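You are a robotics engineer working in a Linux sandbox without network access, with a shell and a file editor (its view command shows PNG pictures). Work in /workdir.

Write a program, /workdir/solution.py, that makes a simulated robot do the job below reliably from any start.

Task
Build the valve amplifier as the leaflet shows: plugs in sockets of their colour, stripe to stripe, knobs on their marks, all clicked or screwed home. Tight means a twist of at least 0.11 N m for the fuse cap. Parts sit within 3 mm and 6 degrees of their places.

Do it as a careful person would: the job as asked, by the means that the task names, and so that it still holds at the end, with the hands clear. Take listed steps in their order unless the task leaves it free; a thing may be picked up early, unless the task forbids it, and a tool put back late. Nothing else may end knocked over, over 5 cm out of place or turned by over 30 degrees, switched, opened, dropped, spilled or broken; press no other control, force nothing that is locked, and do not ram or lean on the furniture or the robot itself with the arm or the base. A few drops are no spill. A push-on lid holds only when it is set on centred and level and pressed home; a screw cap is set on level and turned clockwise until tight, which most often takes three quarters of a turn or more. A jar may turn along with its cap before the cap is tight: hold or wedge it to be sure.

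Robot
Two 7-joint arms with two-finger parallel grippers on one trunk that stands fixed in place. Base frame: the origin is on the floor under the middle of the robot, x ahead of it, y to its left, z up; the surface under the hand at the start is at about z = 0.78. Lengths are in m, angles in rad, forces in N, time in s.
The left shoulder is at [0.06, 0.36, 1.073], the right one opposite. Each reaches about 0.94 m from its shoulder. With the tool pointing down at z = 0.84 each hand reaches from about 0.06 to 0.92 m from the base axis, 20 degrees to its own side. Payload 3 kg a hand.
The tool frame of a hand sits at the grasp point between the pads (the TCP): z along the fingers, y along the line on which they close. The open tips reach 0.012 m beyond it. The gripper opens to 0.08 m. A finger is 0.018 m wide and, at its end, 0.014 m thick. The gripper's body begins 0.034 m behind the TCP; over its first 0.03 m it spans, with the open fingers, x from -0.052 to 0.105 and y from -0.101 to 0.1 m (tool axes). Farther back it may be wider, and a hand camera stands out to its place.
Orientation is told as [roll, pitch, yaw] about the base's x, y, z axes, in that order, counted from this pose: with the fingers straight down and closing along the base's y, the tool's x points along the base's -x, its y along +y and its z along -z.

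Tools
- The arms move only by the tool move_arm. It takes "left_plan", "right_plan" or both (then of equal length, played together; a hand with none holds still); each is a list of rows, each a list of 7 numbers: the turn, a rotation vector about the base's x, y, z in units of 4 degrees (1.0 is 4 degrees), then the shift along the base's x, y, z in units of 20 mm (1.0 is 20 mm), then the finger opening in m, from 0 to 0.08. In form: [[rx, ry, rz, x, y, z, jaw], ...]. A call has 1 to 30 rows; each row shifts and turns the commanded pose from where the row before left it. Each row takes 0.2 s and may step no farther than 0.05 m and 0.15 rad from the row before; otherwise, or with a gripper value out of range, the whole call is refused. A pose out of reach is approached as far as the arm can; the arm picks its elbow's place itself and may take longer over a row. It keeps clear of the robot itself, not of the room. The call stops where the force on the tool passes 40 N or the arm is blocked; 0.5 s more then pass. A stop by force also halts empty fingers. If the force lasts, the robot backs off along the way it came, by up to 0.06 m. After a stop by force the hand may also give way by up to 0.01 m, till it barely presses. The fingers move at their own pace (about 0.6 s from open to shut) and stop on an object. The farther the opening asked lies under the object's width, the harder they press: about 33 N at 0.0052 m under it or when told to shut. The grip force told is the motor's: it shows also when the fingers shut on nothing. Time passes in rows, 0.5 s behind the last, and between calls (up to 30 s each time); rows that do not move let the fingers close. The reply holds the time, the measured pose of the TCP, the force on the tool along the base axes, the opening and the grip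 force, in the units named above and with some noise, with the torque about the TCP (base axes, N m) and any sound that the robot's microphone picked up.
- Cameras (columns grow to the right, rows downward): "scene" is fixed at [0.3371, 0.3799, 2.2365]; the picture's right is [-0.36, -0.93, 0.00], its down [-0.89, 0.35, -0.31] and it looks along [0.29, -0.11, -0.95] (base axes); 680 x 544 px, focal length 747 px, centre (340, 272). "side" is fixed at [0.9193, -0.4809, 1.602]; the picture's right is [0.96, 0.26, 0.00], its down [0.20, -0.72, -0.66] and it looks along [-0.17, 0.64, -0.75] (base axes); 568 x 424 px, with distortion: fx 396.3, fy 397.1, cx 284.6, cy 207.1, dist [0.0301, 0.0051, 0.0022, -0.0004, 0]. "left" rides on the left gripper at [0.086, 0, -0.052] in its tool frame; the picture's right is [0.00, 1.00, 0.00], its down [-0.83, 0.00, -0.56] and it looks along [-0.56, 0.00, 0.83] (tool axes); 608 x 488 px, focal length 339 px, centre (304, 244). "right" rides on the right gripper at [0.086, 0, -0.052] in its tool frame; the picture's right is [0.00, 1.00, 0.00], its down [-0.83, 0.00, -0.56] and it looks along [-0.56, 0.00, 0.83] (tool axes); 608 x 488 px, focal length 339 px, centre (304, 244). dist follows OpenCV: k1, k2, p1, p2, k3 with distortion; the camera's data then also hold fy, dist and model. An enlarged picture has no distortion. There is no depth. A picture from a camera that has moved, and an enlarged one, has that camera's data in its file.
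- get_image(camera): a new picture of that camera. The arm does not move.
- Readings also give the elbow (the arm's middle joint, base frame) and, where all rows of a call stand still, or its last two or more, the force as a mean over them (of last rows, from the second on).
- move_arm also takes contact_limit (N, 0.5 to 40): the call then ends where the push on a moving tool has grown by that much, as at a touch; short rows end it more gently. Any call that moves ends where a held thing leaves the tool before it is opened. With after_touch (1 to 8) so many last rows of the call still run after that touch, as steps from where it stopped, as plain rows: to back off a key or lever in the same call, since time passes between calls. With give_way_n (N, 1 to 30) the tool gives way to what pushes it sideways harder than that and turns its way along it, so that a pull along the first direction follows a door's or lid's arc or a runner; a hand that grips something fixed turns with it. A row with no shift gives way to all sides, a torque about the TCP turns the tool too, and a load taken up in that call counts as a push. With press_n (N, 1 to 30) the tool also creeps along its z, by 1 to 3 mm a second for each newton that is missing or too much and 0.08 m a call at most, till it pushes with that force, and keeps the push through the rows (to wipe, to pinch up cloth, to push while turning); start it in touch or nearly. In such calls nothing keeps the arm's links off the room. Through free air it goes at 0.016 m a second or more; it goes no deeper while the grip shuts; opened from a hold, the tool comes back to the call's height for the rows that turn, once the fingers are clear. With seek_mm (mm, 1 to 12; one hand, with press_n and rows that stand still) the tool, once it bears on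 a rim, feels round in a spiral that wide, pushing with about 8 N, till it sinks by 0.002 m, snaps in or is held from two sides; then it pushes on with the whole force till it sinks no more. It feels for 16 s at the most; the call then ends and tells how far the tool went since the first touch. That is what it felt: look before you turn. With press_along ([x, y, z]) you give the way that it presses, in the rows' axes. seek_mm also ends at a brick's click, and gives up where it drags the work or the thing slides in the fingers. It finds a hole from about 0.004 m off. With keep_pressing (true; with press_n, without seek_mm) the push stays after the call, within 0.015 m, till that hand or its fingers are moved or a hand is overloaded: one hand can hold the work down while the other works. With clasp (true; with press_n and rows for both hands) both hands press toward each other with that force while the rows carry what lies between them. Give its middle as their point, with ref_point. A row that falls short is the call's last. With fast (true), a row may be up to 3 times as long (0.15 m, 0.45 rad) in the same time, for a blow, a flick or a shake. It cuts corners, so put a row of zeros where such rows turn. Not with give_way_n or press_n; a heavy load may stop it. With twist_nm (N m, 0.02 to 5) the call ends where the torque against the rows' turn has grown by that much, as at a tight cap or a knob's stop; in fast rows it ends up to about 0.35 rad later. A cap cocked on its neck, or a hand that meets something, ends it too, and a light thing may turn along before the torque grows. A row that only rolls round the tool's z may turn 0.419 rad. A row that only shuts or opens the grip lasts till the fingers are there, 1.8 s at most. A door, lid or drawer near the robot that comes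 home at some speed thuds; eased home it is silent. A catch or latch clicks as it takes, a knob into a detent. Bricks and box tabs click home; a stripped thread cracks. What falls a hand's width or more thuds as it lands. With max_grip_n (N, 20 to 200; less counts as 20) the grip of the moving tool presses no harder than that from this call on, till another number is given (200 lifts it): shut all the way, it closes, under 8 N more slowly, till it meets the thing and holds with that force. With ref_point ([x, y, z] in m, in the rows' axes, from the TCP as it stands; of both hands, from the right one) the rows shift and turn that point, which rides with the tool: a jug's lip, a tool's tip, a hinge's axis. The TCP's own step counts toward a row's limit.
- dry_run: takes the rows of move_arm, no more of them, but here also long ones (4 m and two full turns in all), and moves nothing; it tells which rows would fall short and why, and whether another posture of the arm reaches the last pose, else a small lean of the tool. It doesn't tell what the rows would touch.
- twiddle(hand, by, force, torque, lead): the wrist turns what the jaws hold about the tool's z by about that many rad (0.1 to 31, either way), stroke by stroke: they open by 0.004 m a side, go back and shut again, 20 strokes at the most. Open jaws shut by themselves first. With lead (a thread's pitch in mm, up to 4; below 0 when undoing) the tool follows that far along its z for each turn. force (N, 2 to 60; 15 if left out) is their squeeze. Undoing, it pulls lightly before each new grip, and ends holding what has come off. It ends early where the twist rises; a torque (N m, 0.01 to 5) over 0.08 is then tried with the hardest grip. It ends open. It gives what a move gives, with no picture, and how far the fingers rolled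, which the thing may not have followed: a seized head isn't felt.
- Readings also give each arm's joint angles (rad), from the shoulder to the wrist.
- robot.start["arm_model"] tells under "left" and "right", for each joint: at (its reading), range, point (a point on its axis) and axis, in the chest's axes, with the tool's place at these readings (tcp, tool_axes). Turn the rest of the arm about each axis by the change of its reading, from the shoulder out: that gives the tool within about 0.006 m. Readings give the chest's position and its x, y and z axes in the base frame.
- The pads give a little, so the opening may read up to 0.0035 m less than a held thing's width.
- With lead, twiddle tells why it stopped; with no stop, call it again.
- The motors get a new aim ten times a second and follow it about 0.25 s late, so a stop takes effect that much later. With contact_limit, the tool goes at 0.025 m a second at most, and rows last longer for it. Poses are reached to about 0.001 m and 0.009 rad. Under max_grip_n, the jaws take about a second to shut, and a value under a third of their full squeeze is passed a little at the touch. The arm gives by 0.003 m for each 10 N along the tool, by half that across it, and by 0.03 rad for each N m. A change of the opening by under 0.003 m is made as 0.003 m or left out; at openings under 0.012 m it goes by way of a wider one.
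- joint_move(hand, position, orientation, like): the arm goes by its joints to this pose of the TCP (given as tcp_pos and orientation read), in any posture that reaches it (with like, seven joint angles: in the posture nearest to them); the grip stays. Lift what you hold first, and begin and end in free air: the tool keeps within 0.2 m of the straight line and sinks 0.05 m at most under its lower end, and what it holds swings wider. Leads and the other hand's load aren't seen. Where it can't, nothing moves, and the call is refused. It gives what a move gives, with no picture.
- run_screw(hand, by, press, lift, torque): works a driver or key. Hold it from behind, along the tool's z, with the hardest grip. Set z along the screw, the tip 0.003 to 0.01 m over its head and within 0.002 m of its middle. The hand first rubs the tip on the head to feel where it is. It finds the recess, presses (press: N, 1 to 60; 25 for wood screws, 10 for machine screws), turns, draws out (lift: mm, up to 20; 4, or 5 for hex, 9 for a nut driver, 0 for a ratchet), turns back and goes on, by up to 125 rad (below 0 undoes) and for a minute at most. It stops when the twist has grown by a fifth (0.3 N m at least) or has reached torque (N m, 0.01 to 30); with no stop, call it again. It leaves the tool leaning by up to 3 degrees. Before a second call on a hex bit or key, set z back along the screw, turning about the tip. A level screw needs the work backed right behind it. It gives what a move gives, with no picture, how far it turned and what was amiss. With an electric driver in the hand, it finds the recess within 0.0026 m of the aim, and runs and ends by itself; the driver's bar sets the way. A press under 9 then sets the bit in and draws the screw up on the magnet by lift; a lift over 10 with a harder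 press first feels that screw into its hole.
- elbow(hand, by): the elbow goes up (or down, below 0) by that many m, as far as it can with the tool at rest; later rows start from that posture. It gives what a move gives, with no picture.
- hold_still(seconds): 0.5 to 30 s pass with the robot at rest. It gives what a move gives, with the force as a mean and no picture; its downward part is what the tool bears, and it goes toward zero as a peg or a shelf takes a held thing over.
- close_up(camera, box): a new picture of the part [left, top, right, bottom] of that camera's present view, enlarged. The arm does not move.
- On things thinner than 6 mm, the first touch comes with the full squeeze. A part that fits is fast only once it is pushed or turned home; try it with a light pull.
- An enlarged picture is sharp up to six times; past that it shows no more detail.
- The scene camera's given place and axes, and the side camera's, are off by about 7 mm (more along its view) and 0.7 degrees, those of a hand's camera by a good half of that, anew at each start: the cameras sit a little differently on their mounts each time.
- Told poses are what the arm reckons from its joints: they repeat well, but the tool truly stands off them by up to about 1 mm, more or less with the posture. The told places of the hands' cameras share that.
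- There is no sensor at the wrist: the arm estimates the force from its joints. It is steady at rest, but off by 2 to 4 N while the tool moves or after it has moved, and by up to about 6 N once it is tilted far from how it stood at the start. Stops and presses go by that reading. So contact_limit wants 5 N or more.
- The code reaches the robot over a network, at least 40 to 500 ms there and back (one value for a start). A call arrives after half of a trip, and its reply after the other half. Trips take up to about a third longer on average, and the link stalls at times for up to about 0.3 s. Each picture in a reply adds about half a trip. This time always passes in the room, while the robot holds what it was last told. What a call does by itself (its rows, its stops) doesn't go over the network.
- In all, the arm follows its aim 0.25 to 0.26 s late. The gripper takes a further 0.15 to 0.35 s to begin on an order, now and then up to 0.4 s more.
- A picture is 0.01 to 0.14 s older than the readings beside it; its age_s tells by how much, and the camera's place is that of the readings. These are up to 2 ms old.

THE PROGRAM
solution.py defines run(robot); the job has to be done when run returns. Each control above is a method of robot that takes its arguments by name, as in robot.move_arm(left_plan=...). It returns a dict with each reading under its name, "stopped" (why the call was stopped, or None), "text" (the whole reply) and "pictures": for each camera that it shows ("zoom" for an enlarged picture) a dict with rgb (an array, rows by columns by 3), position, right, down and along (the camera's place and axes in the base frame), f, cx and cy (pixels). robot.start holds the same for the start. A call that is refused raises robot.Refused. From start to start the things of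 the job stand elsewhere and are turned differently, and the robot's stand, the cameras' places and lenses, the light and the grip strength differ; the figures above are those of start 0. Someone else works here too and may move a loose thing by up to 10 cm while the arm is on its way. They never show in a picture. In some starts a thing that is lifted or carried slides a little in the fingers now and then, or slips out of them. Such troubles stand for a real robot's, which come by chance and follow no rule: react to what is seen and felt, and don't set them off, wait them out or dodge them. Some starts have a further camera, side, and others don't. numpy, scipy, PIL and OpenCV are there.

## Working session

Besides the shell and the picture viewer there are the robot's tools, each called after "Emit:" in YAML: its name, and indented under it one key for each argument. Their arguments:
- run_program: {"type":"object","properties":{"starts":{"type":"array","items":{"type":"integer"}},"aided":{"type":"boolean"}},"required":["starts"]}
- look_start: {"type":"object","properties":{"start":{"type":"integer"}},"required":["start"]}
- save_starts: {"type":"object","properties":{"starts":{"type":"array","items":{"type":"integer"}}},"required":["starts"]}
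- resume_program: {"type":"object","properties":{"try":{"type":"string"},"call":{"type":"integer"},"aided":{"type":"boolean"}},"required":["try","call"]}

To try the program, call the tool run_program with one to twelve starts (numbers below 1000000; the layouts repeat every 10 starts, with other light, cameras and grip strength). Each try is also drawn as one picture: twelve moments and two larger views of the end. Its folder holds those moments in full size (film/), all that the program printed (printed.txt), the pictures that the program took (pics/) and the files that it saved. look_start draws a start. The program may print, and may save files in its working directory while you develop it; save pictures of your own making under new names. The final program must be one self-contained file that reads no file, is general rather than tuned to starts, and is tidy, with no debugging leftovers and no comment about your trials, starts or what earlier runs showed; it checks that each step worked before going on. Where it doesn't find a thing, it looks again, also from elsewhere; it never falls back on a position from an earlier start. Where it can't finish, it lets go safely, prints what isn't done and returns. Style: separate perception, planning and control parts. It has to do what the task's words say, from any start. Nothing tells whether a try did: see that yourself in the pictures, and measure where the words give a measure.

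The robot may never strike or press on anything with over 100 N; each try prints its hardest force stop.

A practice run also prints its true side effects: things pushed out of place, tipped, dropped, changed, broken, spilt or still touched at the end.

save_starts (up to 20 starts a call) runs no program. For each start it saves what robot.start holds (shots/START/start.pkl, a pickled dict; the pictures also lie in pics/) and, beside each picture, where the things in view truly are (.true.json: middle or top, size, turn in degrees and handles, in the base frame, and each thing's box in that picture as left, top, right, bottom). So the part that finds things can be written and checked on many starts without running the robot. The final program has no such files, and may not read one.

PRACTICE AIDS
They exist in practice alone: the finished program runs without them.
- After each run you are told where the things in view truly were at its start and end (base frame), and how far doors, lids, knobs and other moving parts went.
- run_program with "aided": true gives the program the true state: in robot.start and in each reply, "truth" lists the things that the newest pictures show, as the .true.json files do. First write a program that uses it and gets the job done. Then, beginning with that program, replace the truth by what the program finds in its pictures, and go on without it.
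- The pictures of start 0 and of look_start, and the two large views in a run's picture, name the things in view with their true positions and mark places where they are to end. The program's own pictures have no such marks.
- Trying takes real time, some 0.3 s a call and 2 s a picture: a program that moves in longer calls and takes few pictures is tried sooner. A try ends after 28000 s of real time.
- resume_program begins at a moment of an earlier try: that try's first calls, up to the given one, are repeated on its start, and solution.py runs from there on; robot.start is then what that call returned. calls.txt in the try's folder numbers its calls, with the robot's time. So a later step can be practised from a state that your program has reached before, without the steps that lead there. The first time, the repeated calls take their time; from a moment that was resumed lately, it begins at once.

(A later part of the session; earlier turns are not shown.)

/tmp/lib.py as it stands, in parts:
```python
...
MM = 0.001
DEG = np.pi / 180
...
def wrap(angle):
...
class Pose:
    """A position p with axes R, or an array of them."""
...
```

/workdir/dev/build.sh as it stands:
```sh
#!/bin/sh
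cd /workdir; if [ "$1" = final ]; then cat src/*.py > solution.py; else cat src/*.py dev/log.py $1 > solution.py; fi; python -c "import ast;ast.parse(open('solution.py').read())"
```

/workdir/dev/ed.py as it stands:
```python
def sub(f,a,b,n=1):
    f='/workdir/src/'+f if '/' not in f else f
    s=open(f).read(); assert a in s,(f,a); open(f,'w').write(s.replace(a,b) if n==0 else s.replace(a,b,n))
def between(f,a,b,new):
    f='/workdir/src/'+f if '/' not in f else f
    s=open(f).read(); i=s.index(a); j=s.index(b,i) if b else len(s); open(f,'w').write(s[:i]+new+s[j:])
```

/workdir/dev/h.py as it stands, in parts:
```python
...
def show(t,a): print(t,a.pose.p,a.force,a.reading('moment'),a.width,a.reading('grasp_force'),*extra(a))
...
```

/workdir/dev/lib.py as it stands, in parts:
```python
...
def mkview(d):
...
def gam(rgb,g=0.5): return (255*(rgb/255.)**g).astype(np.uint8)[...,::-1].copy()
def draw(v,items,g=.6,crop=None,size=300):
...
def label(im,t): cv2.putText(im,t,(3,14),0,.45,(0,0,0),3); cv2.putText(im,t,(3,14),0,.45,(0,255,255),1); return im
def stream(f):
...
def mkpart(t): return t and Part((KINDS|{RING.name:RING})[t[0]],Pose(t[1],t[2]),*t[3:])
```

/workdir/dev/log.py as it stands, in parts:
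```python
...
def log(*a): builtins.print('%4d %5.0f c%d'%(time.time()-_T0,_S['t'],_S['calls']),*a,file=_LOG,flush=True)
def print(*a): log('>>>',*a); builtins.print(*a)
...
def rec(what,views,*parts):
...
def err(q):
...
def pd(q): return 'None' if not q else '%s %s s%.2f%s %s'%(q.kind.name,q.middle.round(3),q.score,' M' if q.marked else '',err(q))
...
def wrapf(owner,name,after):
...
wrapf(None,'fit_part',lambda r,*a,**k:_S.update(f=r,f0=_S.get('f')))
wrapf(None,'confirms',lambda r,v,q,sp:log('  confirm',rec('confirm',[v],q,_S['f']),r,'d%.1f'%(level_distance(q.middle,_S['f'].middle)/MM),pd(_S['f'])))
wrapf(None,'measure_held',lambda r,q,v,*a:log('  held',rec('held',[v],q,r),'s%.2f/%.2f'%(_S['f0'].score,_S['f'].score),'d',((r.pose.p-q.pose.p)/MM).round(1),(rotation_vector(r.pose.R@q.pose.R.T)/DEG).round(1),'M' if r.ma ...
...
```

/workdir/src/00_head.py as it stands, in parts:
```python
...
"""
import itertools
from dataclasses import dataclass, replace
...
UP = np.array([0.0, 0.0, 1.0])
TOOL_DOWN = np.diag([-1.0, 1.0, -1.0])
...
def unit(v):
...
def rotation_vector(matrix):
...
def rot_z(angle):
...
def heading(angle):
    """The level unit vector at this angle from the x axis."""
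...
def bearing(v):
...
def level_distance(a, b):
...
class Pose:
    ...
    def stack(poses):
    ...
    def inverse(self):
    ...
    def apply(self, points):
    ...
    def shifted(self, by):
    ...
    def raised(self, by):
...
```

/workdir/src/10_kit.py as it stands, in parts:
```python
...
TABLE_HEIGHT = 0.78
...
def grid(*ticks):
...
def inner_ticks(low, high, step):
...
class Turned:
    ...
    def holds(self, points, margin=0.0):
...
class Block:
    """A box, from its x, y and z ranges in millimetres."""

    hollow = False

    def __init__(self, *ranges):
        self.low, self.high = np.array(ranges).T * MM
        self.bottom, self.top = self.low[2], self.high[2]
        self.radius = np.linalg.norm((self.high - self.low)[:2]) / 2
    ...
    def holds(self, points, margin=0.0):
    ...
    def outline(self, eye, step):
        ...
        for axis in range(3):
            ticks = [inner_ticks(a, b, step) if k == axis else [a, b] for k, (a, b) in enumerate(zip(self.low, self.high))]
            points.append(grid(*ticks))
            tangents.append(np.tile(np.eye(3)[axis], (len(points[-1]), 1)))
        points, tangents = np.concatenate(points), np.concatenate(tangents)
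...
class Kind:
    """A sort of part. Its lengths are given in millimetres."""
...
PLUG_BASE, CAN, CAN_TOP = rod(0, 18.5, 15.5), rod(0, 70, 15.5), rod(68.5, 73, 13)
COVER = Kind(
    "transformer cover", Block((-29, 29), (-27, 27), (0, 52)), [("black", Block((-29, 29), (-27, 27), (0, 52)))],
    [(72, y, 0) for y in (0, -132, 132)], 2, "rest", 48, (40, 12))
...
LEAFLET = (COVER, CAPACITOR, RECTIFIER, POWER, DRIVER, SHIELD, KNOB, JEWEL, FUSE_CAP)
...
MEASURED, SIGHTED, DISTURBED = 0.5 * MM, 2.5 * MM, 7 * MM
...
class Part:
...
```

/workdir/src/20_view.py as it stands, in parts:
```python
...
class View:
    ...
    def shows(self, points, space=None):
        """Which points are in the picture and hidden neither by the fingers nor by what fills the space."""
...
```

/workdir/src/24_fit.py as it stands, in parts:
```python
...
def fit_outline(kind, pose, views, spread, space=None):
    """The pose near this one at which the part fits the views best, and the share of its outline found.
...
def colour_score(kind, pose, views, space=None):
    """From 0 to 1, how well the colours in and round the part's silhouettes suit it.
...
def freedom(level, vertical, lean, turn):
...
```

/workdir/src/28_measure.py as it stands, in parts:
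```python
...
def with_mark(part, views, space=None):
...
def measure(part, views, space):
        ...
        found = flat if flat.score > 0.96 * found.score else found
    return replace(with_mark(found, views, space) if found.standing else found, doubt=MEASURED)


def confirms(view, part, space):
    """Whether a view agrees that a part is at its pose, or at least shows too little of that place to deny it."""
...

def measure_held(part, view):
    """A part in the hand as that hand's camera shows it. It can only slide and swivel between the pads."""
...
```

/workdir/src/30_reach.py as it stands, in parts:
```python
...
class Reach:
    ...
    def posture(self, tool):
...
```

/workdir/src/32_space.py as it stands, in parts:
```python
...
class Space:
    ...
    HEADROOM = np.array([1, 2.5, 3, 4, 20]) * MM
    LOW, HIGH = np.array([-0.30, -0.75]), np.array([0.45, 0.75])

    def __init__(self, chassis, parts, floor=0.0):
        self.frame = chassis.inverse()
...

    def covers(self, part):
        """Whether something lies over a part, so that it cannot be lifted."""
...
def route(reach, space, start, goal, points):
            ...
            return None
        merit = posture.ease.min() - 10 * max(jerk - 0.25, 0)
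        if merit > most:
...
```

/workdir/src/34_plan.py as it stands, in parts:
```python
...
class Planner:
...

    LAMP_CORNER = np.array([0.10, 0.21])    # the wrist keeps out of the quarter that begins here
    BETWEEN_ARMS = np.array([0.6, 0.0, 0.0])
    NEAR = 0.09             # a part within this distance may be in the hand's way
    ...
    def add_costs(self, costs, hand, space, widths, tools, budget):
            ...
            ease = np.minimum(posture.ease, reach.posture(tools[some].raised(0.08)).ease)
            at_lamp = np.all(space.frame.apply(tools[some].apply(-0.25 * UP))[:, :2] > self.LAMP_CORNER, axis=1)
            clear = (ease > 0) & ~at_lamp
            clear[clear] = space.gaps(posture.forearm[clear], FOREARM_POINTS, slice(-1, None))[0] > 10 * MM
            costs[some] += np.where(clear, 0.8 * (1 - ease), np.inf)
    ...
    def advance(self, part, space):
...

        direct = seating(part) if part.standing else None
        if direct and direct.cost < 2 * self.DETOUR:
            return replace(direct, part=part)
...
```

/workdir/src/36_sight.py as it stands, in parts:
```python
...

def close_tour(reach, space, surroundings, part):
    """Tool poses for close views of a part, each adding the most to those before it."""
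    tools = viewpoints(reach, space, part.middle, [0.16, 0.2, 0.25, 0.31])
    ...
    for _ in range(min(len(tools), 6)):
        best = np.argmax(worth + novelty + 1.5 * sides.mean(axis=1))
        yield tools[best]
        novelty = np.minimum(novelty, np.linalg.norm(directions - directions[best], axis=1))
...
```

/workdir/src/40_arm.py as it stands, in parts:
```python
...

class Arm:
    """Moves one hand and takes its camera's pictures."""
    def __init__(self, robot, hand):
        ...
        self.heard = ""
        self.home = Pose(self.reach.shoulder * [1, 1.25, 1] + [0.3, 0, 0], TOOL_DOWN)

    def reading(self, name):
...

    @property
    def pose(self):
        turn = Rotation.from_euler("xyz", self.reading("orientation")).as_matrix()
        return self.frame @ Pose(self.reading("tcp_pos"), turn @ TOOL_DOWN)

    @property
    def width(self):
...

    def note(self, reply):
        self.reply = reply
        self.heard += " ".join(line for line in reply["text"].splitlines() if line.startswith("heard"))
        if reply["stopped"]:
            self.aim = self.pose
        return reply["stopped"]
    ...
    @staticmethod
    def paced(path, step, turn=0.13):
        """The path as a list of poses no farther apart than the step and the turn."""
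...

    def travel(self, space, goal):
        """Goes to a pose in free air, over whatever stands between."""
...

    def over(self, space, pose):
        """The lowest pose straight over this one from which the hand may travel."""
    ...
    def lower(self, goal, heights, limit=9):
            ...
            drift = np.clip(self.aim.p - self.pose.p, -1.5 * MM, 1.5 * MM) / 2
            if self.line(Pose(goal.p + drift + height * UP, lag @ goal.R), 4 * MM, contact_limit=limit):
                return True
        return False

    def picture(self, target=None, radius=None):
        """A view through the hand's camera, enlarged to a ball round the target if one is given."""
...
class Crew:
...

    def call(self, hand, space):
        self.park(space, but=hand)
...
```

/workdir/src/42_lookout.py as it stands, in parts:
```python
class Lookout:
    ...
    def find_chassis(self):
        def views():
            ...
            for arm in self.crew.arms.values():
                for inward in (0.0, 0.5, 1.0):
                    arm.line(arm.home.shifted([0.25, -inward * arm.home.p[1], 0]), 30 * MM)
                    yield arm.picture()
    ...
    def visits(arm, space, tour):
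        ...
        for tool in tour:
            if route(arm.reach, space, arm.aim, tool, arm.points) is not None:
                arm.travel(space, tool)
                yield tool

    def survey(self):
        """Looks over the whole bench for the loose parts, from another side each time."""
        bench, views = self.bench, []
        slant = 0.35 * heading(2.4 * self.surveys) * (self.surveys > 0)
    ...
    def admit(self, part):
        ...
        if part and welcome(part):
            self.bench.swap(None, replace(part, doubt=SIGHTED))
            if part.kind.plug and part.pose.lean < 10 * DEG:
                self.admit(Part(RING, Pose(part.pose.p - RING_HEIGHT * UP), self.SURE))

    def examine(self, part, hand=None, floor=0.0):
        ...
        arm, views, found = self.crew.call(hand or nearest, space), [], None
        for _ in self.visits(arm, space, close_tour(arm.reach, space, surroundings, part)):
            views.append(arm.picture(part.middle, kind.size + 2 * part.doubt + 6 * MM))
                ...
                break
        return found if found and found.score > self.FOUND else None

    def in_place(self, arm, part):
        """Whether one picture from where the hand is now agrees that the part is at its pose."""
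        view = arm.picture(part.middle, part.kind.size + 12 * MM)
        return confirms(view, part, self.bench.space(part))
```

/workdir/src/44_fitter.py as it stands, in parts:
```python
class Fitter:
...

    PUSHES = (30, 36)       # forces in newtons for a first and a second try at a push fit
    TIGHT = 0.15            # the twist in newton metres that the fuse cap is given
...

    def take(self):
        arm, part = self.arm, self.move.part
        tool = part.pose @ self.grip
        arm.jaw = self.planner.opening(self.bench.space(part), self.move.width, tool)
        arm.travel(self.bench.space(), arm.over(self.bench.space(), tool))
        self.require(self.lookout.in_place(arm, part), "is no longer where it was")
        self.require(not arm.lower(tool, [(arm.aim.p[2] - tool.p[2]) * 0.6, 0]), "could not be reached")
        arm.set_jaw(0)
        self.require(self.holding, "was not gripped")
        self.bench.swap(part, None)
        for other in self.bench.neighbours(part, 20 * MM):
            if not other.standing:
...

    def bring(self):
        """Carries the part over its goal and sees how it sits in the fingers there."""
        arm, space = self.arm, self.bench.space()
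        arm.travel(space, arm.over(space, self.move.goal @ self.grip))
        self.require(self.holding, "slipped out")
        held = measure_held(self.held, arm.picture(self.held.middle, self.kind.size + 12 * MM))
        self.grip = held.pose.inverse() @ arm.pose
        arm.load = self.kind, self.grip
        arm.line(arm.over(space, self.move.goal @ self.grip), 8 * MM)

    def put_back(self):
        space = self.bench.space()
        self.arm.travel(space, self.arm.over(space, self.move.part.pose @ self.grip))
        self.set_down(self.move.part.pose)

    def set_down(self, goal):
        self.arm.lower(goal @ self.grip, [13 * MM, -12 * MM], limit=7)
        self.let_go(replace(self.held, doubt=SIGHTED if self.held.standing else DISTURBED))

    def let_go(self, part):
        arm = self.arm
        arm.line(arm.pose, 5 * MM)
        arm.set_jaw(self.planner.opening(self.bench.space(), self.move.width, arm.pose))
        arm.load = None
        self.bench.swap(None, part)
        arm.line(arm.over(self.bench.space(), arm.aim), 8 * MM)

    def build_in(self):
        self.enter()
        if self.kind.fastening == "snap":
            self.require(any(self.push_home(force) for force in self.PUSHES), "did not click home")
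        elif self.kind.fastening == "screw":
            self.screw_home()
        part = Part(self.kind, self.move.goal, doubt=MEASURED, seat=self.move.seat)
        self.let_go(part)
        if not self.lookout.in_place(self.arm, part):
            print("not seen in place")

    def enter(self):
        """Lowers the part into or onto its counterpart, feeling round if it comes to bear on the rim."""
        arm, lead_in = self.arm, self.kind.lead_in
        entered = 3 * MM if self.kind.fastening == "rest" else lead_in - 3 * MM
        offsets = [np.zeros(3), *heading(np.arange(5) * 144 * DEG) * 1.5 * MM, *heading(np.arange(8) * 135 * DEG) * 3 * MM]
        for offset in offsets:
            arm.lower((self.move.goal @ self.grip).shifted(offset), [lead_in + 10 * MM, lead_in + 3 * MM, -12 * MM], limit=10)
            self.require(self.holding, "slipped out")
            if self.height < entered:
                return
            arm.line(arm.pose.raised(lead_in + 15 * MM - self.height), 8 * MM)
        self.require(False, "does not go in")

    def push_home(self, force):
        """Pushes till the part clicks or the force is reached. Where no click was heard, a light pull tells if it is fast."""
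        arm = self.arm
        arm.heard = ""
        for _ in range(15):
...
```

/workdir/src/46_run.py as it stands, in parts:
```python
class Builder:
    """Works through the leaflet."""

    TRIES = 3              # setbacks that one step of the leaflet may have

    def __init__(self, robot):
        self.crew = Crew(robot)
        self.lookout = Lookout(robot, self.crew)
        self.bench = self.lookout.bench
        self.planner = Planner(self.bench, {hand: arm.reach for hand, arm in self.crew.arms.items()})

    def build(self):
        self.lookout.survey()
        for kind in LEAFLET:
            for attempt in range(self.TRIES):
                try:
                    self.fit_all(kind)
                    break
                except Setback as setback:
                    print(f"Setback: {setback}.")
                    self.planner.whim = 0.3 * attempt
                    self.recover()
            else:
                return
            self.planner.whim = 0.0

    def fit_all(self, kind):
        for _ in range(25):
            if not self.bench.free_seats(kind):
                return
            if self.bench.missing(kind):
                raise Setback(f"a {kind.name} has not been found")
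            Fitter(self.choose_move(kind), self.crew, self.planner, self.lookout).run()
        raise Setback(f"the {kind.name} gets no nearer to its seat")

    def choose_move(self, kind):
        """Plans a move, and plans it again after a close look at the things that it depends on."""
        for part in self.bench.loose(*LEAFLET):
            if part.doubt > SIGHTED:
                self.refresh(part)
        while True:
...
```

View /tmp/m.png

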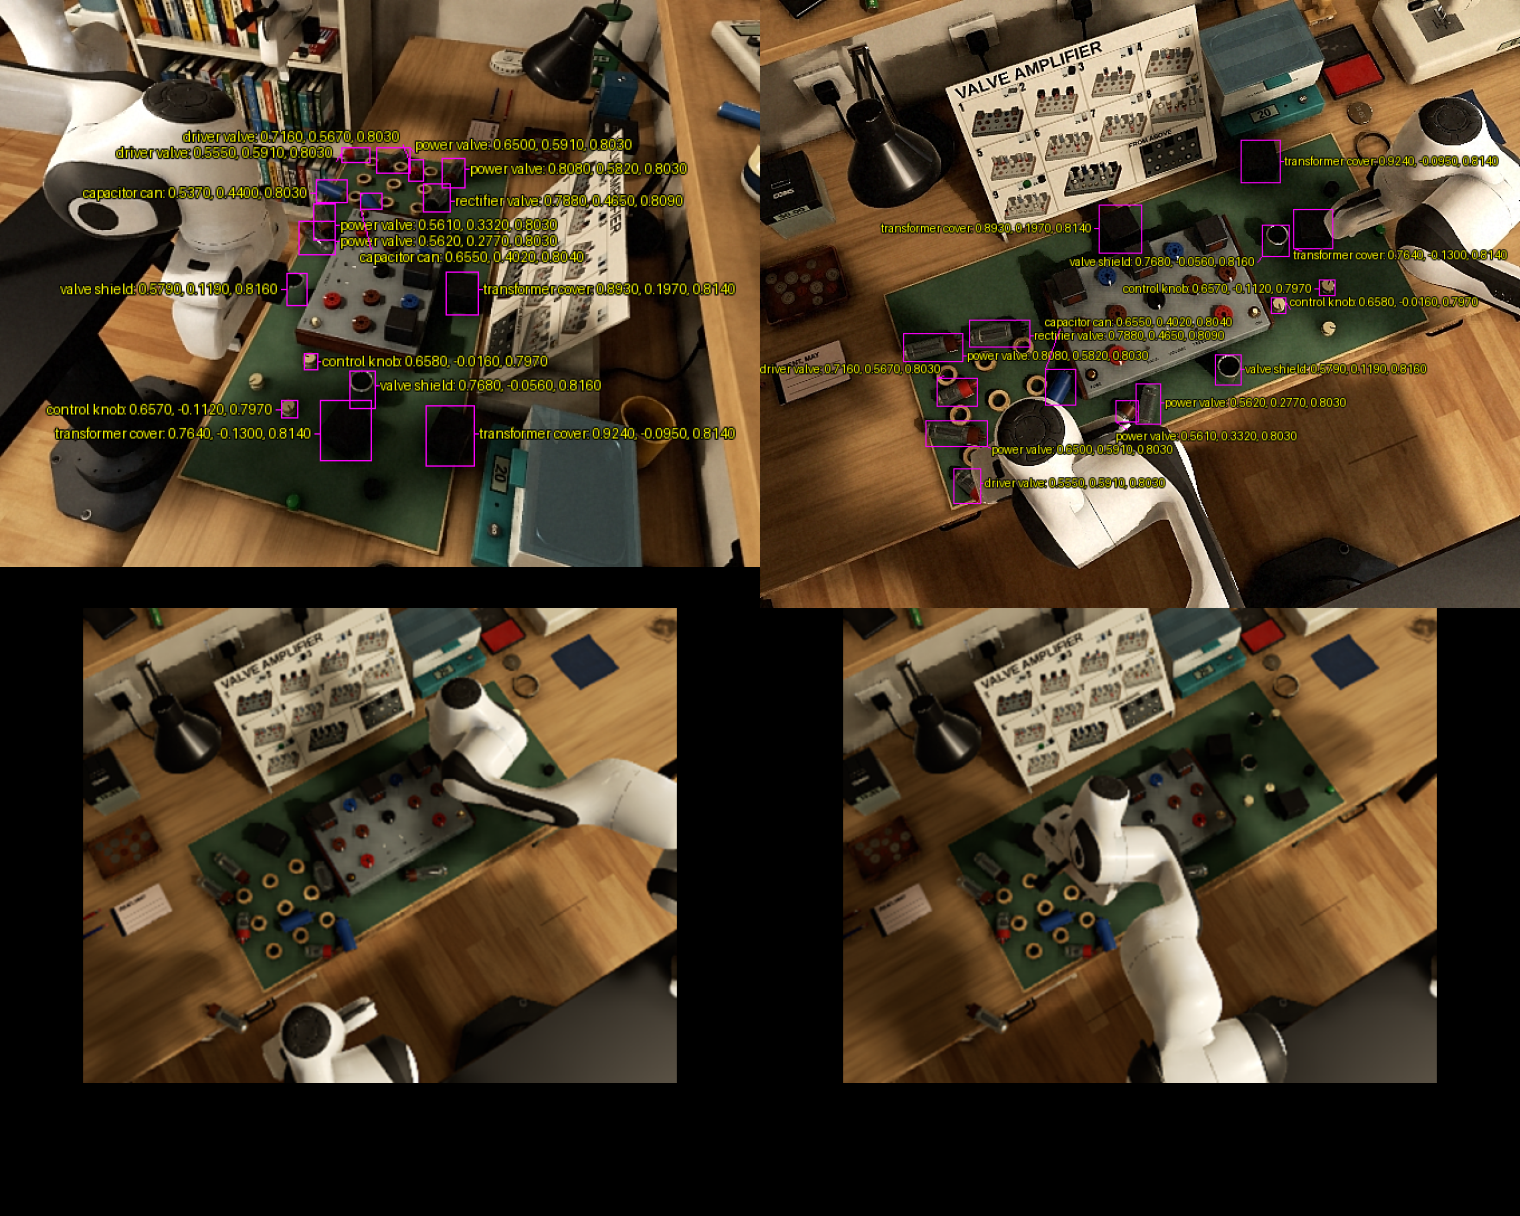

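```bash
cd /workdir/dev && cat > show.py <<'E'
from lib import *
# show.py run n n n ... : draw recorded views with prior (cyan) and fit (magenta)
run=sys.argv[1]; want=[int(x) for x in sys.argv[2:]]; ims=[]
for r in stream(f'/workdir/runs/{run}/rec.pkl'):
    if r['n'] in want:
        ps=[mkpart(t) for t in r['parts']]
        for d in r['views']:
            v=mkview(d)
            items=[(q.kind,q.pose,(255,255,0) if i==0 and r['what']!='survey' else (255,0,255)) for i,q in enumerate(ps) if q and (r['what']!='survey' or q.score>.33)]
            ims.append(label(draw(v,items,g=float(os.environ.get('G',.5))),'#%d %s %s'%(r['n'],r['what'],' '.join('%.2f'%q.score for q in ps[:2] if q))))
            if os.environ.get('RAW'): ims.append(gam(v.rgb,float(os.environ.get('G',.5))))
    if r['n']>=max(want): break
cols=int(os.environ.get('C',min(len(ims),4 if len(ims)>6 else 3))); w=min(608,1600//cols); ims=[cv2.resize(i,(w,w*488//608),interpolation=cv2.INTER_AREA) for i in ims]
ims+=[0*ims[0]]*(-len(ims)%cols)
cv2.imwrite('/tmp/m.png',np.vstack([np.hstack(ims[i:i+cols]) for i in range(0,len(ims),cols)]))
E
grep -n 'cover' ../runs/014_start6/log.txt | cut -c1-200 | head -30; G=.4 RAW=1 C=4 python show.py 014_start6 5 6 11
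```

```text
6: 163   187 c85 examine #4 2 OK from s0.38 transformer cover [ 0.593 -0.228  0.811] s0.65 ERR [ 1.5  1.  -2.6] lean 0/0 yaw -0.3
8: 164   187 c85 plan 1s transformer cover [0.834 0.353 0.813] left -> 2 tilt 1/0 cost 0.3 grip [ 0.  0. 43.]
9: 173   202 c91 examine #5 2 OK from s0.59 transformer cover [0.834 0.353 0.811] s0.76 ERR [ 0.6  0.8 -2.6] lean 0/0 yaw 0.3
10: 173   202 c91 plan 0s transformer cover [0.834 0.353 0.811] left -> 2 tilt 0/0 cost 0.3 grip [ 0.  0. 43.]
11: 175   205 c93   confirm #6 False d2.4 transformer cover [0.832 0.351 0.811] s0.13 ERR [-1.4 -0.6 -2.6] lean 0/0 yaw 0.2
12: 175   205 c93 >>> Setback: the transformer cover is no longer where it was.
17: 243   291 c135 plan 0s transformer cover [0.834 0.353 0.812] left -> 2 tilt 1/0 cost 0.3 grip [ 0.  0. 43.]
18: 251   302 c139 examine #10 2 OK from s0.64 transformer cover [0.834 0.353 0.812] s0.74 ERR [ 1.1  0.9 -2. ] lean 0/0 yaw 0.2
19: 251   302 c139 plan 0s transformer cover [0.834 0.353 0.812] left -> 2 tilt 0/0 cost 0.3 grip [ 0.  0. 43.]
20: 253   305 c141   confirm #11 False d1.4 transformer cover [0.833 0.353 0.812] s0.16 ERR [-0.3  0.7 -1.8] lean 0/0 yaw 0.3
21: 253   305 c141 >>> Setback: the transformer cover is no longer where it was.
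25: 331   407 c185 plan 0s transformer cover [0.835 0.354 0.812] left -> 2 tilt 4/5 cost 0.4 grip [ 0.  0. 43.]
26: 339   418 c190 examine #14 2 OK from s0.64 transformer cover [0.834 0.353 0.811] s0.73 ERR [ 0.6  0.9 -2.5] lean 0/0 yaw 0.3
27: 339   418 c190 plan 0s transformer cover [0.834 0.353 0.811] left -> 2 tilt 0/0 cost 0.3 grip [ 0.  0. 43.]
28: 345   426 c193   confirm #15 True d0.4 transformer cover [0.834 0.353 0.812] s0.79 ERR [ 0.7  1.4 -2.3] lean 0/0 yaw 0.2
34: 366   445 c206   confirm #17 True d0.7 transformer cover [0.807 0.223 0.928] s0.59 
35: 366   445 c206 plan 0s transformer cover [ 0.593 -0.227  0.81 ] left -> 0 tilt 9/10 cost 0.6 grip [ 1. -0. 43.]
36: 373   455 c210 examine #18 2 OK from s0.59 transformer cover [ 0.594 -0.229  0.812] s0.65 ERR [ 1.6  0.5 -2.4] lean 0/0 yaw -0.4
37: 373   455 c210 plan 0s transformer cover [ 0.594 -0.229  0.812] left -> 0 tilt 5/5 cost 0.6 grip [ 7. -0. 43.]
38: 377   460 c212   confirm #19 True d1.2 transformer cover [ 0.593 -0.229  0.812] s0.58 ERR [ 0.6 -0.2 -2.3] lean 0/0 yaw -0.4
44: 399   481 c225   confirm #21 True d1.0 transformer cover [0.807 0.091 0.928] s0.62 
45: 399   481 c225 plan 0s transformer cover [ 0.808 -0.158  0.811] right -> 1 tilt 11/10 cost 0.8 grip [ 8. -0. 43.]
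46: 410   495 c231 examine #22 2 OK from s0.62 transformer cover [ 0.809 -0.158  0.812] s0.67 ERR [ 1.9  1.3 -1.8] lean 0/0 yaw -0.1
47: 410   495 c231 plan 0s transformer cover [ 0.809 -0.158  0.812] right -> 1 tilt 10/10 cost 0.7 grip [ 1. -0. 43.]
48: 414   500 c233   confirm #23 True d0.8 transformer cover [ 0.809 -0.157  0.812] s0.67 ERR [ 1.6  2.  -1.8] lean 0/0 yaw -0.2
54: 434   521 c246   confirm #25 True d0.5 transformer cover [ 0.807 -0.041  0.929] s0.63 
134:    self.recover()
136:  File "solution.py", line 2016, in recover
```

View /tmp/m.png

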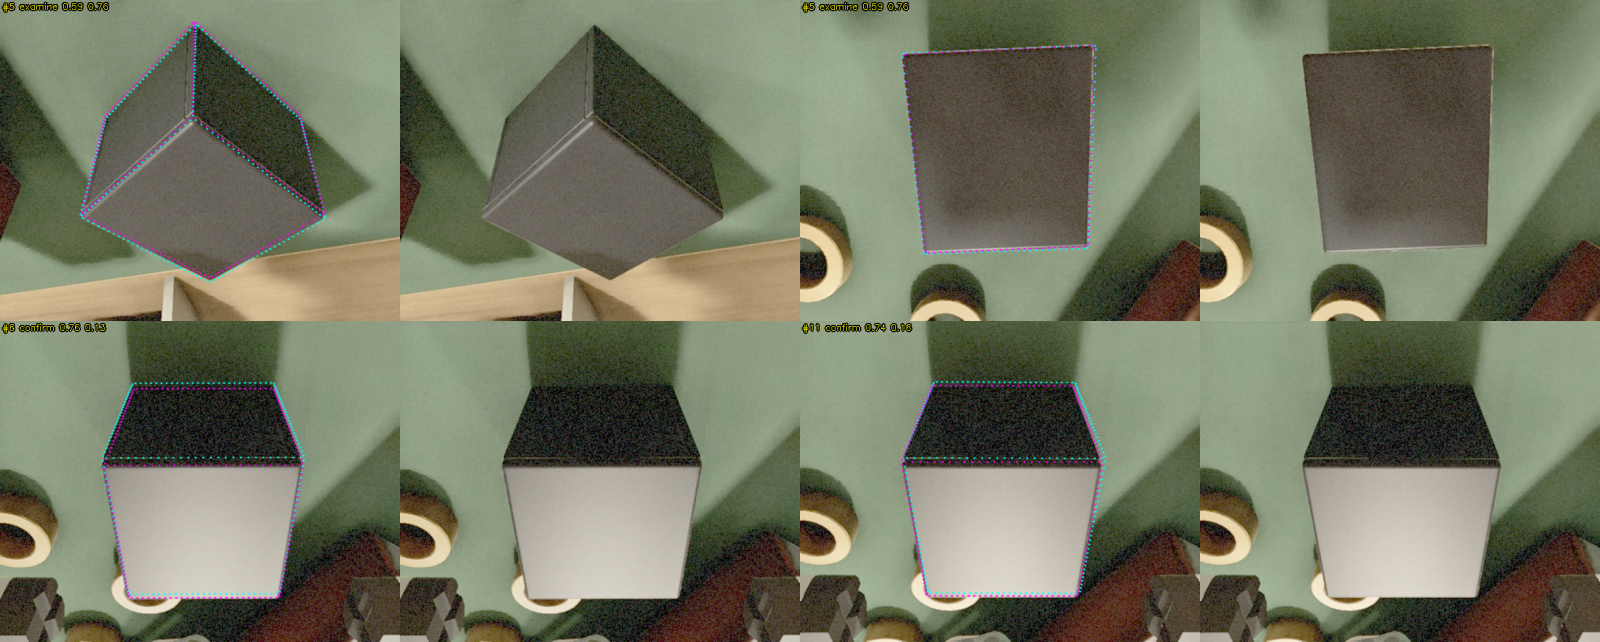

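```bash
cd /workdir/dev && python - <<'E'
from ed import *
sub('10_kit.py','''    """A box, from its x, y and z ranges in millimetres."""

    hollow = False

    def __init__(self, *ranges):
        self.low, self.high = np.array(ranges).T * MM
''','''    """A box, from its x, y and z ranges in millimetres; seams run round it at the given heights."""

    hollow = False

    def __init__(self, *ranges, seams=()):
        self.low, self.high = np.array(ranges).T * MM
        self.seams = np.array(seams) * MM
''')
sub('10_kit.py','''            ticks = [inner_ticks(a, b, step) if k == axis else [a, b] for k, (a, b) in enumerate(zip(self.low, self.high))]
            points.append(grid(*ticks))
''','''            ticks = [*zip(self.low[:2], self.high[:2]), (self.bottom, self.top, *self.seams)]
            ticks[axis] = inner_ticks(self.low[axis], self.high[axis], step)
            points.append(grid(*ticks))
''')
sub('10_kit.py','''    "transformer cover", Block((-29, 29), (-27, 27), (0, 52)), [("black", Block((-29, 29), (-27, 27), (0, 52)))],''','''    "transformer cover", COVER_BOX, [("black", COVER_BOX)],''')
sub('10_kit.py','''COVER = Kind(''','''COVER_BOX = Block((-28.7, 28.7), (-26.7, 26.7), (0.2, 51.8), seams=[48.9])
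COVER = Kind(''')
E
cat >> lib.py <<'E'
def terr(q,truth):
    T=[t for t in truth or [] if t['name']==q.kind.name and np.linalg.norm(q.middle-t['centre'])<.025]
    if not T: return ''
    t=min(T,key=lambda t:np.linalg.norm(q.middle-t['centre']))
    return 'ERR %s lean %.0f/%d%s'%(((q.middle-t['centre'])/MM).round(1),q.pose.lean/DEG,t['tilt'],' yaw %.1f'%(wrap(q.kind.symmetry*(q.pose.yaw-(t['yaw']+90)*DEG))/q.kind.symmetry/DEG) if q.kind.symmetry and q.standing else '')
def rspace(r,q):
    return Space(Pose(*r['chassis']),[p for p in map(mkpart,r['bench']) if not(p.kind is q.kind and np.linalg.norm(p.middle-q.middle)<.012)])
E
cat > t_rec.py <<'E'
from lib import *
pat,what,name=sys.argv[1:4]
for f in sorted(glob.glob(f'/workdir/runs/{pat}/rec.pkl')):
  for r in stream(f):
    if r['what']==what and name in r['parts'][0][0]:
        q=mkpart(r['parts'][0]); vs=[mkview(d) for d in r['views']]
        if not vs: continue
        if what=='examine': o=measure(q,vs,rspace(r,q))
        elif what=='held': o=measure_held(q,vs[0])
        else:
            sp=rspace(r,q); p,s=fit_outline(q.kind,q.pose,vs,freedom(1*MM,.3*MM,.005,.02),sp); o=Part(q.kind,p,s)
        print(f.split('/')[-2],r['n'],q.kind.name[:9],'s%.2f'%o.score,'M' if o.marked else '',terr(o,r['truth']))
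E
python t_rec.py '014*' examine cover; python t_rec.py '014*' held ''; python t_rec.py '014*' confirm ''
```

```text
014_start0 2 transform s0.61  ERR [-0.4  0.1 -1.7] lean 0/0 yaw 0.2
014_start0 3 transform s0.46  ERR [-0.4 -0.2 -0.8] lean 0/0 yaw 0.3
014_start1 2 transform s0.81  ERR [-0.2 -0.6 -1.3] lean 0/0 yaw -0.2
014_start6 4 transform s0.64  ERR [ 1.1  0.8 -0.9] lean 0/0 yaw -0.4
014_start6 5 transform s0.77  ERR [ 0.  1. -1.] lean 0/0 yaw 0.3
014_start6 10 transform s0.77  ERR [ 0.1  1.1 -1.2] lean 0/0 yaw 0.2
014_start6 14 transform s0.75  ERR [-0.3  1.  -1.3] lean 0/0 yaw 0.3
014_start6 18 transform s0.65  ERR [ 0.9  0.8 -0.9] lean 0/0 yaw -0.3
014_start6 22 transform s0.67  ERR [ 0.9  1.4 -0.5] lean 0/0 yaw -0.1
014_start6 16 transform s0.60  ERR [ 0.2  1.2 -1.3] lean 0/0 yaw 0.3
014_start6 20 transform s0.64  ERR [ 0.2  0.8 -1.1] lean 0/0 yaw 0.1
014_start6 24 transform s0.64  ERR [ 0.1  0.9 -0.3] lean 1/0 yaw 0.4
014_start6 31 capacitor s0.70  ERR [ 0.3  1.2 -0.1] lean 1/1 yaw -78.9
014_start6 35 capacitor s0.57  ERR [-0.   0.8  0. ] lean 0/1 yaw -0.8
014_start6 44 capacitor s0.69  ERR [ 0.1 -0.4 -0.8] lean 1/1 yaw -76.5
014_start0 4 transform s0.50  ERR [-0.8 -1.  -2.6] lean 0/0 yaw 0.1
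014_start1 3 transform s0.47  ERR [-0.3 -1.4 -2.6] lean 0/0 yaw -0.2
014_start6 6 transform s0.44  ERR [ 0.1  0.8 -2.7] lean 0/0 yaw 0.4
014_start6 11 transform s0.53  ERR [-0.6  0.1 -1.8] lean 0/0 yaw 0.3
014_start6 15 transform s0.76  ERR [-0.3  0.7 -1.8] lean 0/0 yaw 0.2
014_start6 17 transform s0.70  ERR [ 0.9  0.7 -0.4] lean 0/0 yaw -0.1
014_start6 19 transform s0.52  ERR [ 0.8  1.1 -1.9] lean 0/0 yaw -0.3
014_start6 21 transform s0.69  ERR [ 0.7  0.7 -0.1] lean 1/0 yaw -0.2
014_start6 23 transform s0.65  ERR [ 1.2  1.  -1.4] lean 0/0 yaw -0.1
014_start6 25 transform s0.75  ERR [ 1.3  1.1 -0.3] lean 1/0 yaw 0.1
014_start6 30 capacitor s0.60  ERR [0.1 0.8 0. ] lean 91/90
014_start6 34 capacitor s0.57  ERR [-0.8  0.5 -0.9] lean 0/0 yaw -0.8
014_start6 36 capacitor s0.51  ERR [ 0.2  1.4 -0.2] lean 0/0 yaw 0.1
014_start6 43 capacitor s0.62  ERR [-0.3  1.3 -1.8] lean 90/90
014_start6 46 capacitor s0.49  ERR [ 0.7  1.  -0.8] lean 0/0 yaw 0.3
```

```bash
cd /workdir/dev && python - <<'E'
from ed import *
# --- space: lamp, clear
sub('32_space.py','''    LOW, HIGH = np.array([-0.30, -0.75]), np.array([0.45, 0.75])
''','''    LOW, HIGH = np.array([-0.30, -0.75]), np.array([0.45, 0.75])
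    LAMP = Block((148, 450), (200, 460), (200, 600))    # the room round the lamp that hangs over a corner of the mat
''')
sub('32_space.py','''    def covers(self, part):''','''    def passable(self, poses, points):
        """Whether the points keep about half of that room at all the poses."""
        return self.gaps(poses, points, slice(-2, -1)).min() > self.HEADROOM[-1] / 2

    def at_lamp(self, tools):
        return self.LAMP.holds((self.frame @ tools).apply(HAND_POINTS[::9])).any(axis=-1)

    def covers(self, part):''')
sub('32_space.py','merit = posture.ease.min() - 10 * max(jerk - 0.25, 0)','merit = posture.ease.min() - 10 * max(jerk - 0.25, 0) - 0.5 * space.at_lamp(path).any()')
sub('32_space.py','''        merit = posture.ease.min() -''','''        merit = min(posture.ease.min(), 0.1) -''')
sub('34_plan.py','''    LAMP_CORNER = np.array([0.10, 0.21])    # the wrist keeps out of the quarter that begins here
''','')
sub('34_plan.py','''            at_lamp = np.all(space.frame.apply(tools[some].apply(-0.25 * UP))[:, :2] > self.LAMP_CORNER, axis=1)
            clear = (ease > 0) & ~at_lamp
''','''            clear = (ease > 0) & ~space.at_lamp(tools[some].raised(0.08))
''')
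sub('36_sight.py','''def close_tour(reach, space, surroundings, part):
    """Tool poses for close views of a part, each adding the most to those before it."""''','''def close_tour(reach, space, surroundings, part, roll):
    """Tool poses for close views of a part, each adding the most to those before it for the least turn of the wrist."""''')
sub('36_sight.py','''        best = np.argmax(worth + novelty + 1.5 * sides.mean(axis=1))
''','''        best = np.argmax(worth + novelty + 1.5 * sides.mean(axis=1) - 0.08 * abs(posture.roll - roll))
        roll = posture.roll[best]
''')
sub('42_lookout.py','close_tour(arm.reach, space, surroundings, part)','close_tour(arm.reach, space, surroundings, part, arm.joints[-1])')
# --- arm
sub('40_arm.py','''        self.home = Pose(self.reach.shoulder * [1, 1.25, 1] + [0.3, 0, 0], TOOL_DOWN)
''','''        outward = np.sign(self.reach.shoulder[1]) * 35 * DEG
        self.home = Pose(self.reach.shoulder + 0.57 * heading(outward), rot_z(outward) @ TOOL_DOWN)
''')
sub('40_arm.py','''    @property
    def width(self):''','''    @property
    def joints(self):
        return np.array(self.reading("joint angles"))

    @property
    def width(self):''')
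sub('40_arm.py','''        if reply["stopped"]:
            self.aim = self.pose''','''        if reply["stopped"] or "out of reach" in reply["text"] and not self.is_at(self.aim):
            self.aim = self.pose''')
sub('40_arm.py','''    def note(self, reply):''','''    def is_at(self, goal):
        offset = goal.inverse() @ self.pose
        return np.linalg.norm(offset.p) < 2.5 * MM and np.linalg.norm(rotation_vector(offset.R)) < 0.025

    def note(self, reply):''')
between('40_arm.py','    def travel(self, space, goal):','    def over(self','''    def cross(self, space, goal):
        """Rises, goes over whatever stands between and sinks to the goal."""
        path = route(self.reach, space, self.aim, goal, self.points)
        if path is None:
            raise Setback(f"the {self.hand} arm finds no way")
        rise = self.paced(Pose.stack([self.aim, path[0]]), 20 * MM)
        sink = self.paced(Pose.stack([path[-1], goal]), 20 * MM)
        if self.play(rise + [path[0]] + self.paced(path, 40 * MM) + [path[-1]] + sink):
            raise Setback(f"the {self.hand} arm was stopped on its way")

    def swing(self, space, goal):
        """Goes to the goal by its joints, ending with the elbow up, if that way is clear. Returns whether it did."""
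        own = self.frame.inverse() @ goal
        joints = self.reach.joints_for(own)
        path = self.frame @ self.reach.tool_at(np.linspace(self.joints, joints, 60))
        if (np.linalg.norm(path.p[-1] - goal.p) > 3 * MM or space.at_lamp(path).any() or not space.passable(path, self.points)
                or not space.passable(self.reach.posture(path).forearm, FOREARM_POINTS)):
            return False
        if self.width < self.jaw - 5 * MM:
            self.set_jaw(self.jaw)
        try:
            orientation = Rotation.from_matrix(own.R @ TOOL_DOWN).as_euler("xyz")
            reply = self.robot.joint_move(
                hand=self.hand, position=own.p.tolist(), orientation=orientation.tolist(), like=joints.tolist())
        except self.robot.Refused:
            return False
        self.aim = goal
        if self.note(reply):
            raise Setback(f"the {self.hand} arm was stopped on its way")
        return True

    def travel(self, space, goal):
        """Goes to a pose in free air. The elbow wanders when the arm follows rows, so it is set right as needed."""
        if self.load or not self.swing(space, goal):
            self.cross(space, goal)
            wander = abs(self.joints[2]) if self.is_at(goal) else np.inf
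            if wander > 0.4 and not self.swing(space, goal) and wander > 0.9:
                self.cross(space, self.home)
                self.swing(space, self.home)
                self.cross(space, goal)
        if not self.is_at(goal):
            self.aim = self.pose
            self.cross(space, goal)
        if not self.is_at(goal):
            raise Setback(f"the {self.hand} arm did not arrive")

''')
between('40_arm.py','''            if self.line(Pose(goal.p + drift''','''        return False

    def picture''','''            start, end = self.aim, Pose(goal.p + drift + height * UP, lag @ goal.R)
            if self.line(end, 4 * MM, contact_limit=limit):
                way = unit(end.p - start.p)
                self.aim = Pose(start.p + way * ((self.pose.p - start.p) @ way), end.R)
                return True
''')
sub('40_arm.py','def paced(path, step, turn=0.13):','def paced(path, step, turn=0.14):')
sub('42_lookout.py','''            if route(arm.reach, space, arm.aim, tool, arm.points) is not None:
                arm.travel(space, tool)
                yield tool
''','''            try:
                arm.travel(space, tool)
            except Setback:
                continue
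            yield tool
''')
sub('42_lookout.py','arm.line(arm.home.shifted([0.25, -inward * arm.home.p[1], 0]), 30 * MM)','arm.line(Pose(arm.home.p * [1.2, 1 - inward, 1], TOOL_DOWN), 30 * MM)')
sub('42_lookout.py','for inward in (0.0, 0.5, 1.0):','for inward in (0.4, 0.7, 1.0):')
between('42_lookout.py','    def in_place(self','','''    def in_place(self, arm, part):
        """Whether one picture from where the hand is now agrees that the part is at its pose."""
        view = arm.picture(part.middle, part.kind.size + 12 * MM)
        return confirms(view, part, self.bench.space(part))

    def misplaced(self, arm, part):
        """The part as it really sits, if pictures show that this is not as it should; else None."""
        found = None if self.in_place(arm, part) else self.examine(part, arm.hand)
        return found if found and not coincide(found, part) else None


''')
between('28_measure.py','def confirms(','def measure_held','''def coincide(found, part):
    """Whether a part was found at its pose, to within what the task allows."""
    offset, symmetry = part.pose.inverse() @ found.pose, part.kind.symmetry
    askew = abs(wrap(symmetry * offset.yaw)) / max(symmetry, 1)
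    return np.linalg.norm(found.middle - part.middle) < 2.8 * MM and max(offset.lean, askew * part.standing) < 5 * DEG


def confirms(view, part, space):
    """Whether a view agrees that a part is at its pose, or at least shows too little of that place to deny it."""
    edges, _ = part.kind.shape.outline(part.pose.inverse().apply(view.camera.p), 3 * MM)
    if view.shows(part.pose.apply(edges), space).mean() < 0.3:
        return True
    pose, outline = fit_outline(part.kind, part.pose, [view], freedom(1 * MM, 0.3 * MM, 0.005, 0.02), space)
    colour = max(colour_score(part.kind, pose, [view], space), 0.15)    # a glossy face may mirror a light
    return np.sqrt(outline * colour) > 0.25 and coincide(with_mark(replace(part, pose=pose), [view] * part.marked, space), part)


''')
between('44_fitter.py','    PUSHES =','    TIGHT','''    PUSHES = (30, 33, 36)   # forces in newtons for the tries at a push fit
''')
between('44_fitter.py','    def take(self):','        self.require(not arm.lower(tool','''    def take(self):
        arm, part = self.arm, self.move.part
        tool = part.pose @ self.grip
        arm.jaw = self.planner.opening(self.bench.space(part), self.move.width, tool)
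        arm.travel(self.bench.space(), arm.over(self.bench.space(), tool))
        if not self.lookout.in_place(arm, part):
            self.bench.swap(part, replace(part, doubt=DISTURBED))
            raise Doubt(f"the {self.kind.name} seems to have moved")
        if abs(arm.width - arm.jaw) > 3 * MM:
            arm.set_jaw(arm.jaw)
''')
between('44_fitter.py','    def bring(self):','    def put_back','''    def bring(self):
        space = self.bench.space()
        self.arm.travel(space, self.arm.over(space, self.move.goal @ self.grip))

    def align(self, goal):
        """Sees how the part sits in the fingers and holds it straight over the goal."""
        arm = self.arm
        self.require(self.holding, "slipped out")
        held = measure_held(self.held, arm.picture(self.held.middle, self.kind.size + 12 * MM))
        self.grip = held.pose.inverse() @ arm.pose
        arm.load = self.kind, self.grip
        over = arm.over(self.bench.space(), goal @ self.grip)
        if not arm.is_at(over):
            arm.line(over, 8 * MM)

''')
sub('44_fitter.py','''    def set_down(self, goal):
''','''    def set_down(self, goal):
        self.align(goal)
''')
between('44_fitter.py','    def build_in(self):','    def push_home','''    def build_in(self):
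        self.enter()
        if self.kind.fastening == "snap":
            self.require(any(self.push_home(force) for force in self.PUSHES), "did not click home")
        elif self.kind.fastening == "screw":
            self.screw_home()
        part = Part(self.kind, self.move.goal, doubt=MEASURED, seat=self.move.seat, marked=self.move.part.marked)
        self.let_go(part)
        misplaced = self.lookout.misplaced(self.arm, part)
        if misplaced:
            self.bench.swap(part, misplaced)
            raise Doubt(f"the {self.kind.name} does not sit right")

    def enter(self):
        """Lowers the part into or onto its counterpart, trying round about if it comes to bear on the rim."""
        arm, lead_in = self.arm, self.kind.lead_in
        entered = 3 * MM if self.kind.fastening == "rest" else lead_in - 3 * MM
        for offset in [*np.zeros((2, 3)), *heading(np.arange(5) * 144 * DEG) * 2 * MM]:
            self.align(self.move.goal)
            arm.heard = ""
            arm.lower((self.move.goal @ self.grip).shifted(offset), [lead_in + 10 * MM, lead_in + 3 * MM, -12 * MM], limit=10)
            self.require(self.holding, "slipped out")
            if self.height < entered or "snap" in arm.heard:
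                return
            arm.line(arm.over(self.bench.space(), arm.aim), 8 * MM)
        self.require(False, "does not go in")

''')
sub('44_fitter.py','''        arm = self.arm
        arm.heard = ""
        for _ in range(15):''','''        arm = self.arm
        for _ in range(15):''')
sub('40_arm.py','''class Arm:''','''class Doubt(Setback):
    """A setback for which another look at one part is enough."""


class Arm:''')
open('/workdir/src/46_run.py','w').write('''class Builder:
    """Works through the leaflet."""

    TRIES = 12              # setbacks that one step of the leaflet may have

    def __init__(self, robot):
        self.crew = Crew(robot)
        self.lookout = Lookout(robot, self.crew)
        self.bench = self.lookout.bench
        self.planner = Planner(self.bench, {hand: arm.reach for hand, arm in self.crew.arms.items()})

    def build(self):
        """Builds in as much as it can, clears the hands and returns the kinds of part that are not done."""
        self.lookout.survey()
        for kind in LEAFLET:
            if not self.do_step(kind):
                break
        with suppress(Setback):
            self.crew.park(self.bench.space())
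        return [kind for kind in LEAFLET if self.bench.free_seats(kind)]

    def do_step(self, kind):
        """Builds in all parts of a kind, going about it a little differently after each setback."""
        for attempt in range(self.TRIES):
            self.planner.whim = 0.2 * attempt
            try:
                self.fit_all(kind)
                return True
            except Setback as setback:
                print(f"Setback: {setback}.")
                self.crew.free_hands()
                if not isinstance(setback, Doubt):
                    with suppress(Setback):
                        self.lookout.survey()
        return False

    def fit_all(self, kind):
        for _ in range(25):
            if not self.bench.free_seats(kind):
                return
            if not self.bench.loose(kind):
                raise Setback(f"a {kind.name} has not been found")
            Fitter(self.choose_move(kind), self.crew, self.planner, self.lookout).run()
        raise Setback(f"the {kind.name} gets no nearer to its seat")

    def choose_move(self, kind):
        """Plans a move, and plans again after a close look at the part that it takes."""
        for part in self.bench.loose(*LEAFLET):
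            if part.doubt > SIGHTED:
                self.refresh(part)
        while True:
            move = self.planner.next_move(kind)
            if not move:
                raise Setback(f"no way was found to take a {kind.name}")
            if move.part.doubt <= MEASURED:
                return move
            self.refresh(move.part, move.hand)

    def refresh(self, part, hand=None):
        if not self.bench.swap(part, self.lookout.examine(part, hand)):
            raise Setback(f"a {part.kind.name} is not where it was")


def run(robot):
    try:
        undone = Builder(robot).build()
    except Setback as setback:
        print(f"Setback: {setback}.")
        undone = LEAFLET
    print(f"Not done: {', '.join(kind.name for kind in undone)}." if undone else "The amplifier is built.")
''')
sub('40_arm.py','''    def call(self, hand, space):''','''    def free_hands(self):
        """Sets down whatever a hand still holds, right where it is."""
        for arm in self.arms.values():
            if arm.jaw == 0:
                if arm.load and arm.width > 10 * MM:
                    arm.lower(arm.aim, [TABLE_HEIGHT - arm.aim.p[2]], limit=7)
                arm.set_jaw(arm.width + 10 * MM)
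            arm.load = None

    def call(self, hand, space):''')
open('/workdir/dev/log.py','a').write('''Builder.TRIES=4
_ds=Builder.do_step
Builder.do_step=lambda s,k:(_ds(s,k),log('== step',k.name,s.bench.free_seats(k)))
''')
L='/workdir/dev/log.py'
sub(L,"""wrapf(None,'confirms',lambda r,v,q,sp:log('  confirm',rec('confirm',[v],q,_S['f']),r,'d%.1f'%(level_distance(q.middle,_S['f'].middle)/MM),pd(_S['f'])))""",
"""def _cf(r,v,q,sp):
    f=Part(q.kind,*fit_outline(q.kind,q.pose,[v],freedom(1*MM,.3*MM,.005,.02),sp)); f=with_mark(f,[v]*q.marked,sp)
    log('  confirm' if q.seat is None else '  SEATED',rec('confirm',[v],q,f),r,'d%.1f/%.1f'%(np.linalg.norm(q.middle-f.middle)/MM,(q.pose.inverse()@f.pose).yaw/DEG),'s%.2f'%f.score,'M'*f.marked,q.kind.name,err(q))
wrapf(None,'confirms',_cf)""")
E
cd ..; grep -n "unread\|hand and" src/42_lookout.py; sed -i 's/^import itertools$/import itertools\nfrom contextlib import suppress/' src/00_head.py
```

```text
97:            unread = hand and kind.mark and found.standing and not found.marked
98:            if found.score < self.PLAUSIBLE or not unread and (found.score > self.SURE or len(views) > 2):
```

```bash
cd /workdir/dev && python - <<'E'
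from ed import *
sub('42_lookout.py','''            if part.kind.plug and part.pose.lean < 10 * DEG:
                self.admit(''','''            if part.kind.plug and part.pose.lean < 10 * DEG and part.pose.p[2] < self.bench.chassis.p[2]:
                self.admit(''')
sub('42_lookout.py','''            self.bench.swap(None, replace(part, doubt=SIGHTED))
''','''            self.bench.swap(None, part)
''')
sub('42_lookout.py','''        return found if found and found.score > self.FOUND else None
''','''        return replace(found, doubt=MEASURED if hand else SIGHTED) if found and found.score > self.FOUND else None
''')
sub('28_measure.py','''    return replace(with_mark(found, views, space) if found.standing else found, doubt=MEASURED)
''','''    if kind.plug and found.standing:
        seen_side = np.sum([unit(found.pose.inverse().apply(view.camera.p)) for view in views], axis=0)
        found = replace(found, pose=found.pose @ Pose(R=rot_z(bearing(seen_side))))    # a stripe not seen is at the back
    return with_mark(found, views, space) if found.standing else found
''')
sub('34_plan.py','''        direct = seating(part) if part.standing else None
''','''        mark_hidden = part.kind.mark and not part.marked and part.doubt <= MEASURED
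        direct = seating(part) if part.standing and not mark_hidden else None
''')
E
cd ..; dev/build.sh
```

```text
(no output)
```

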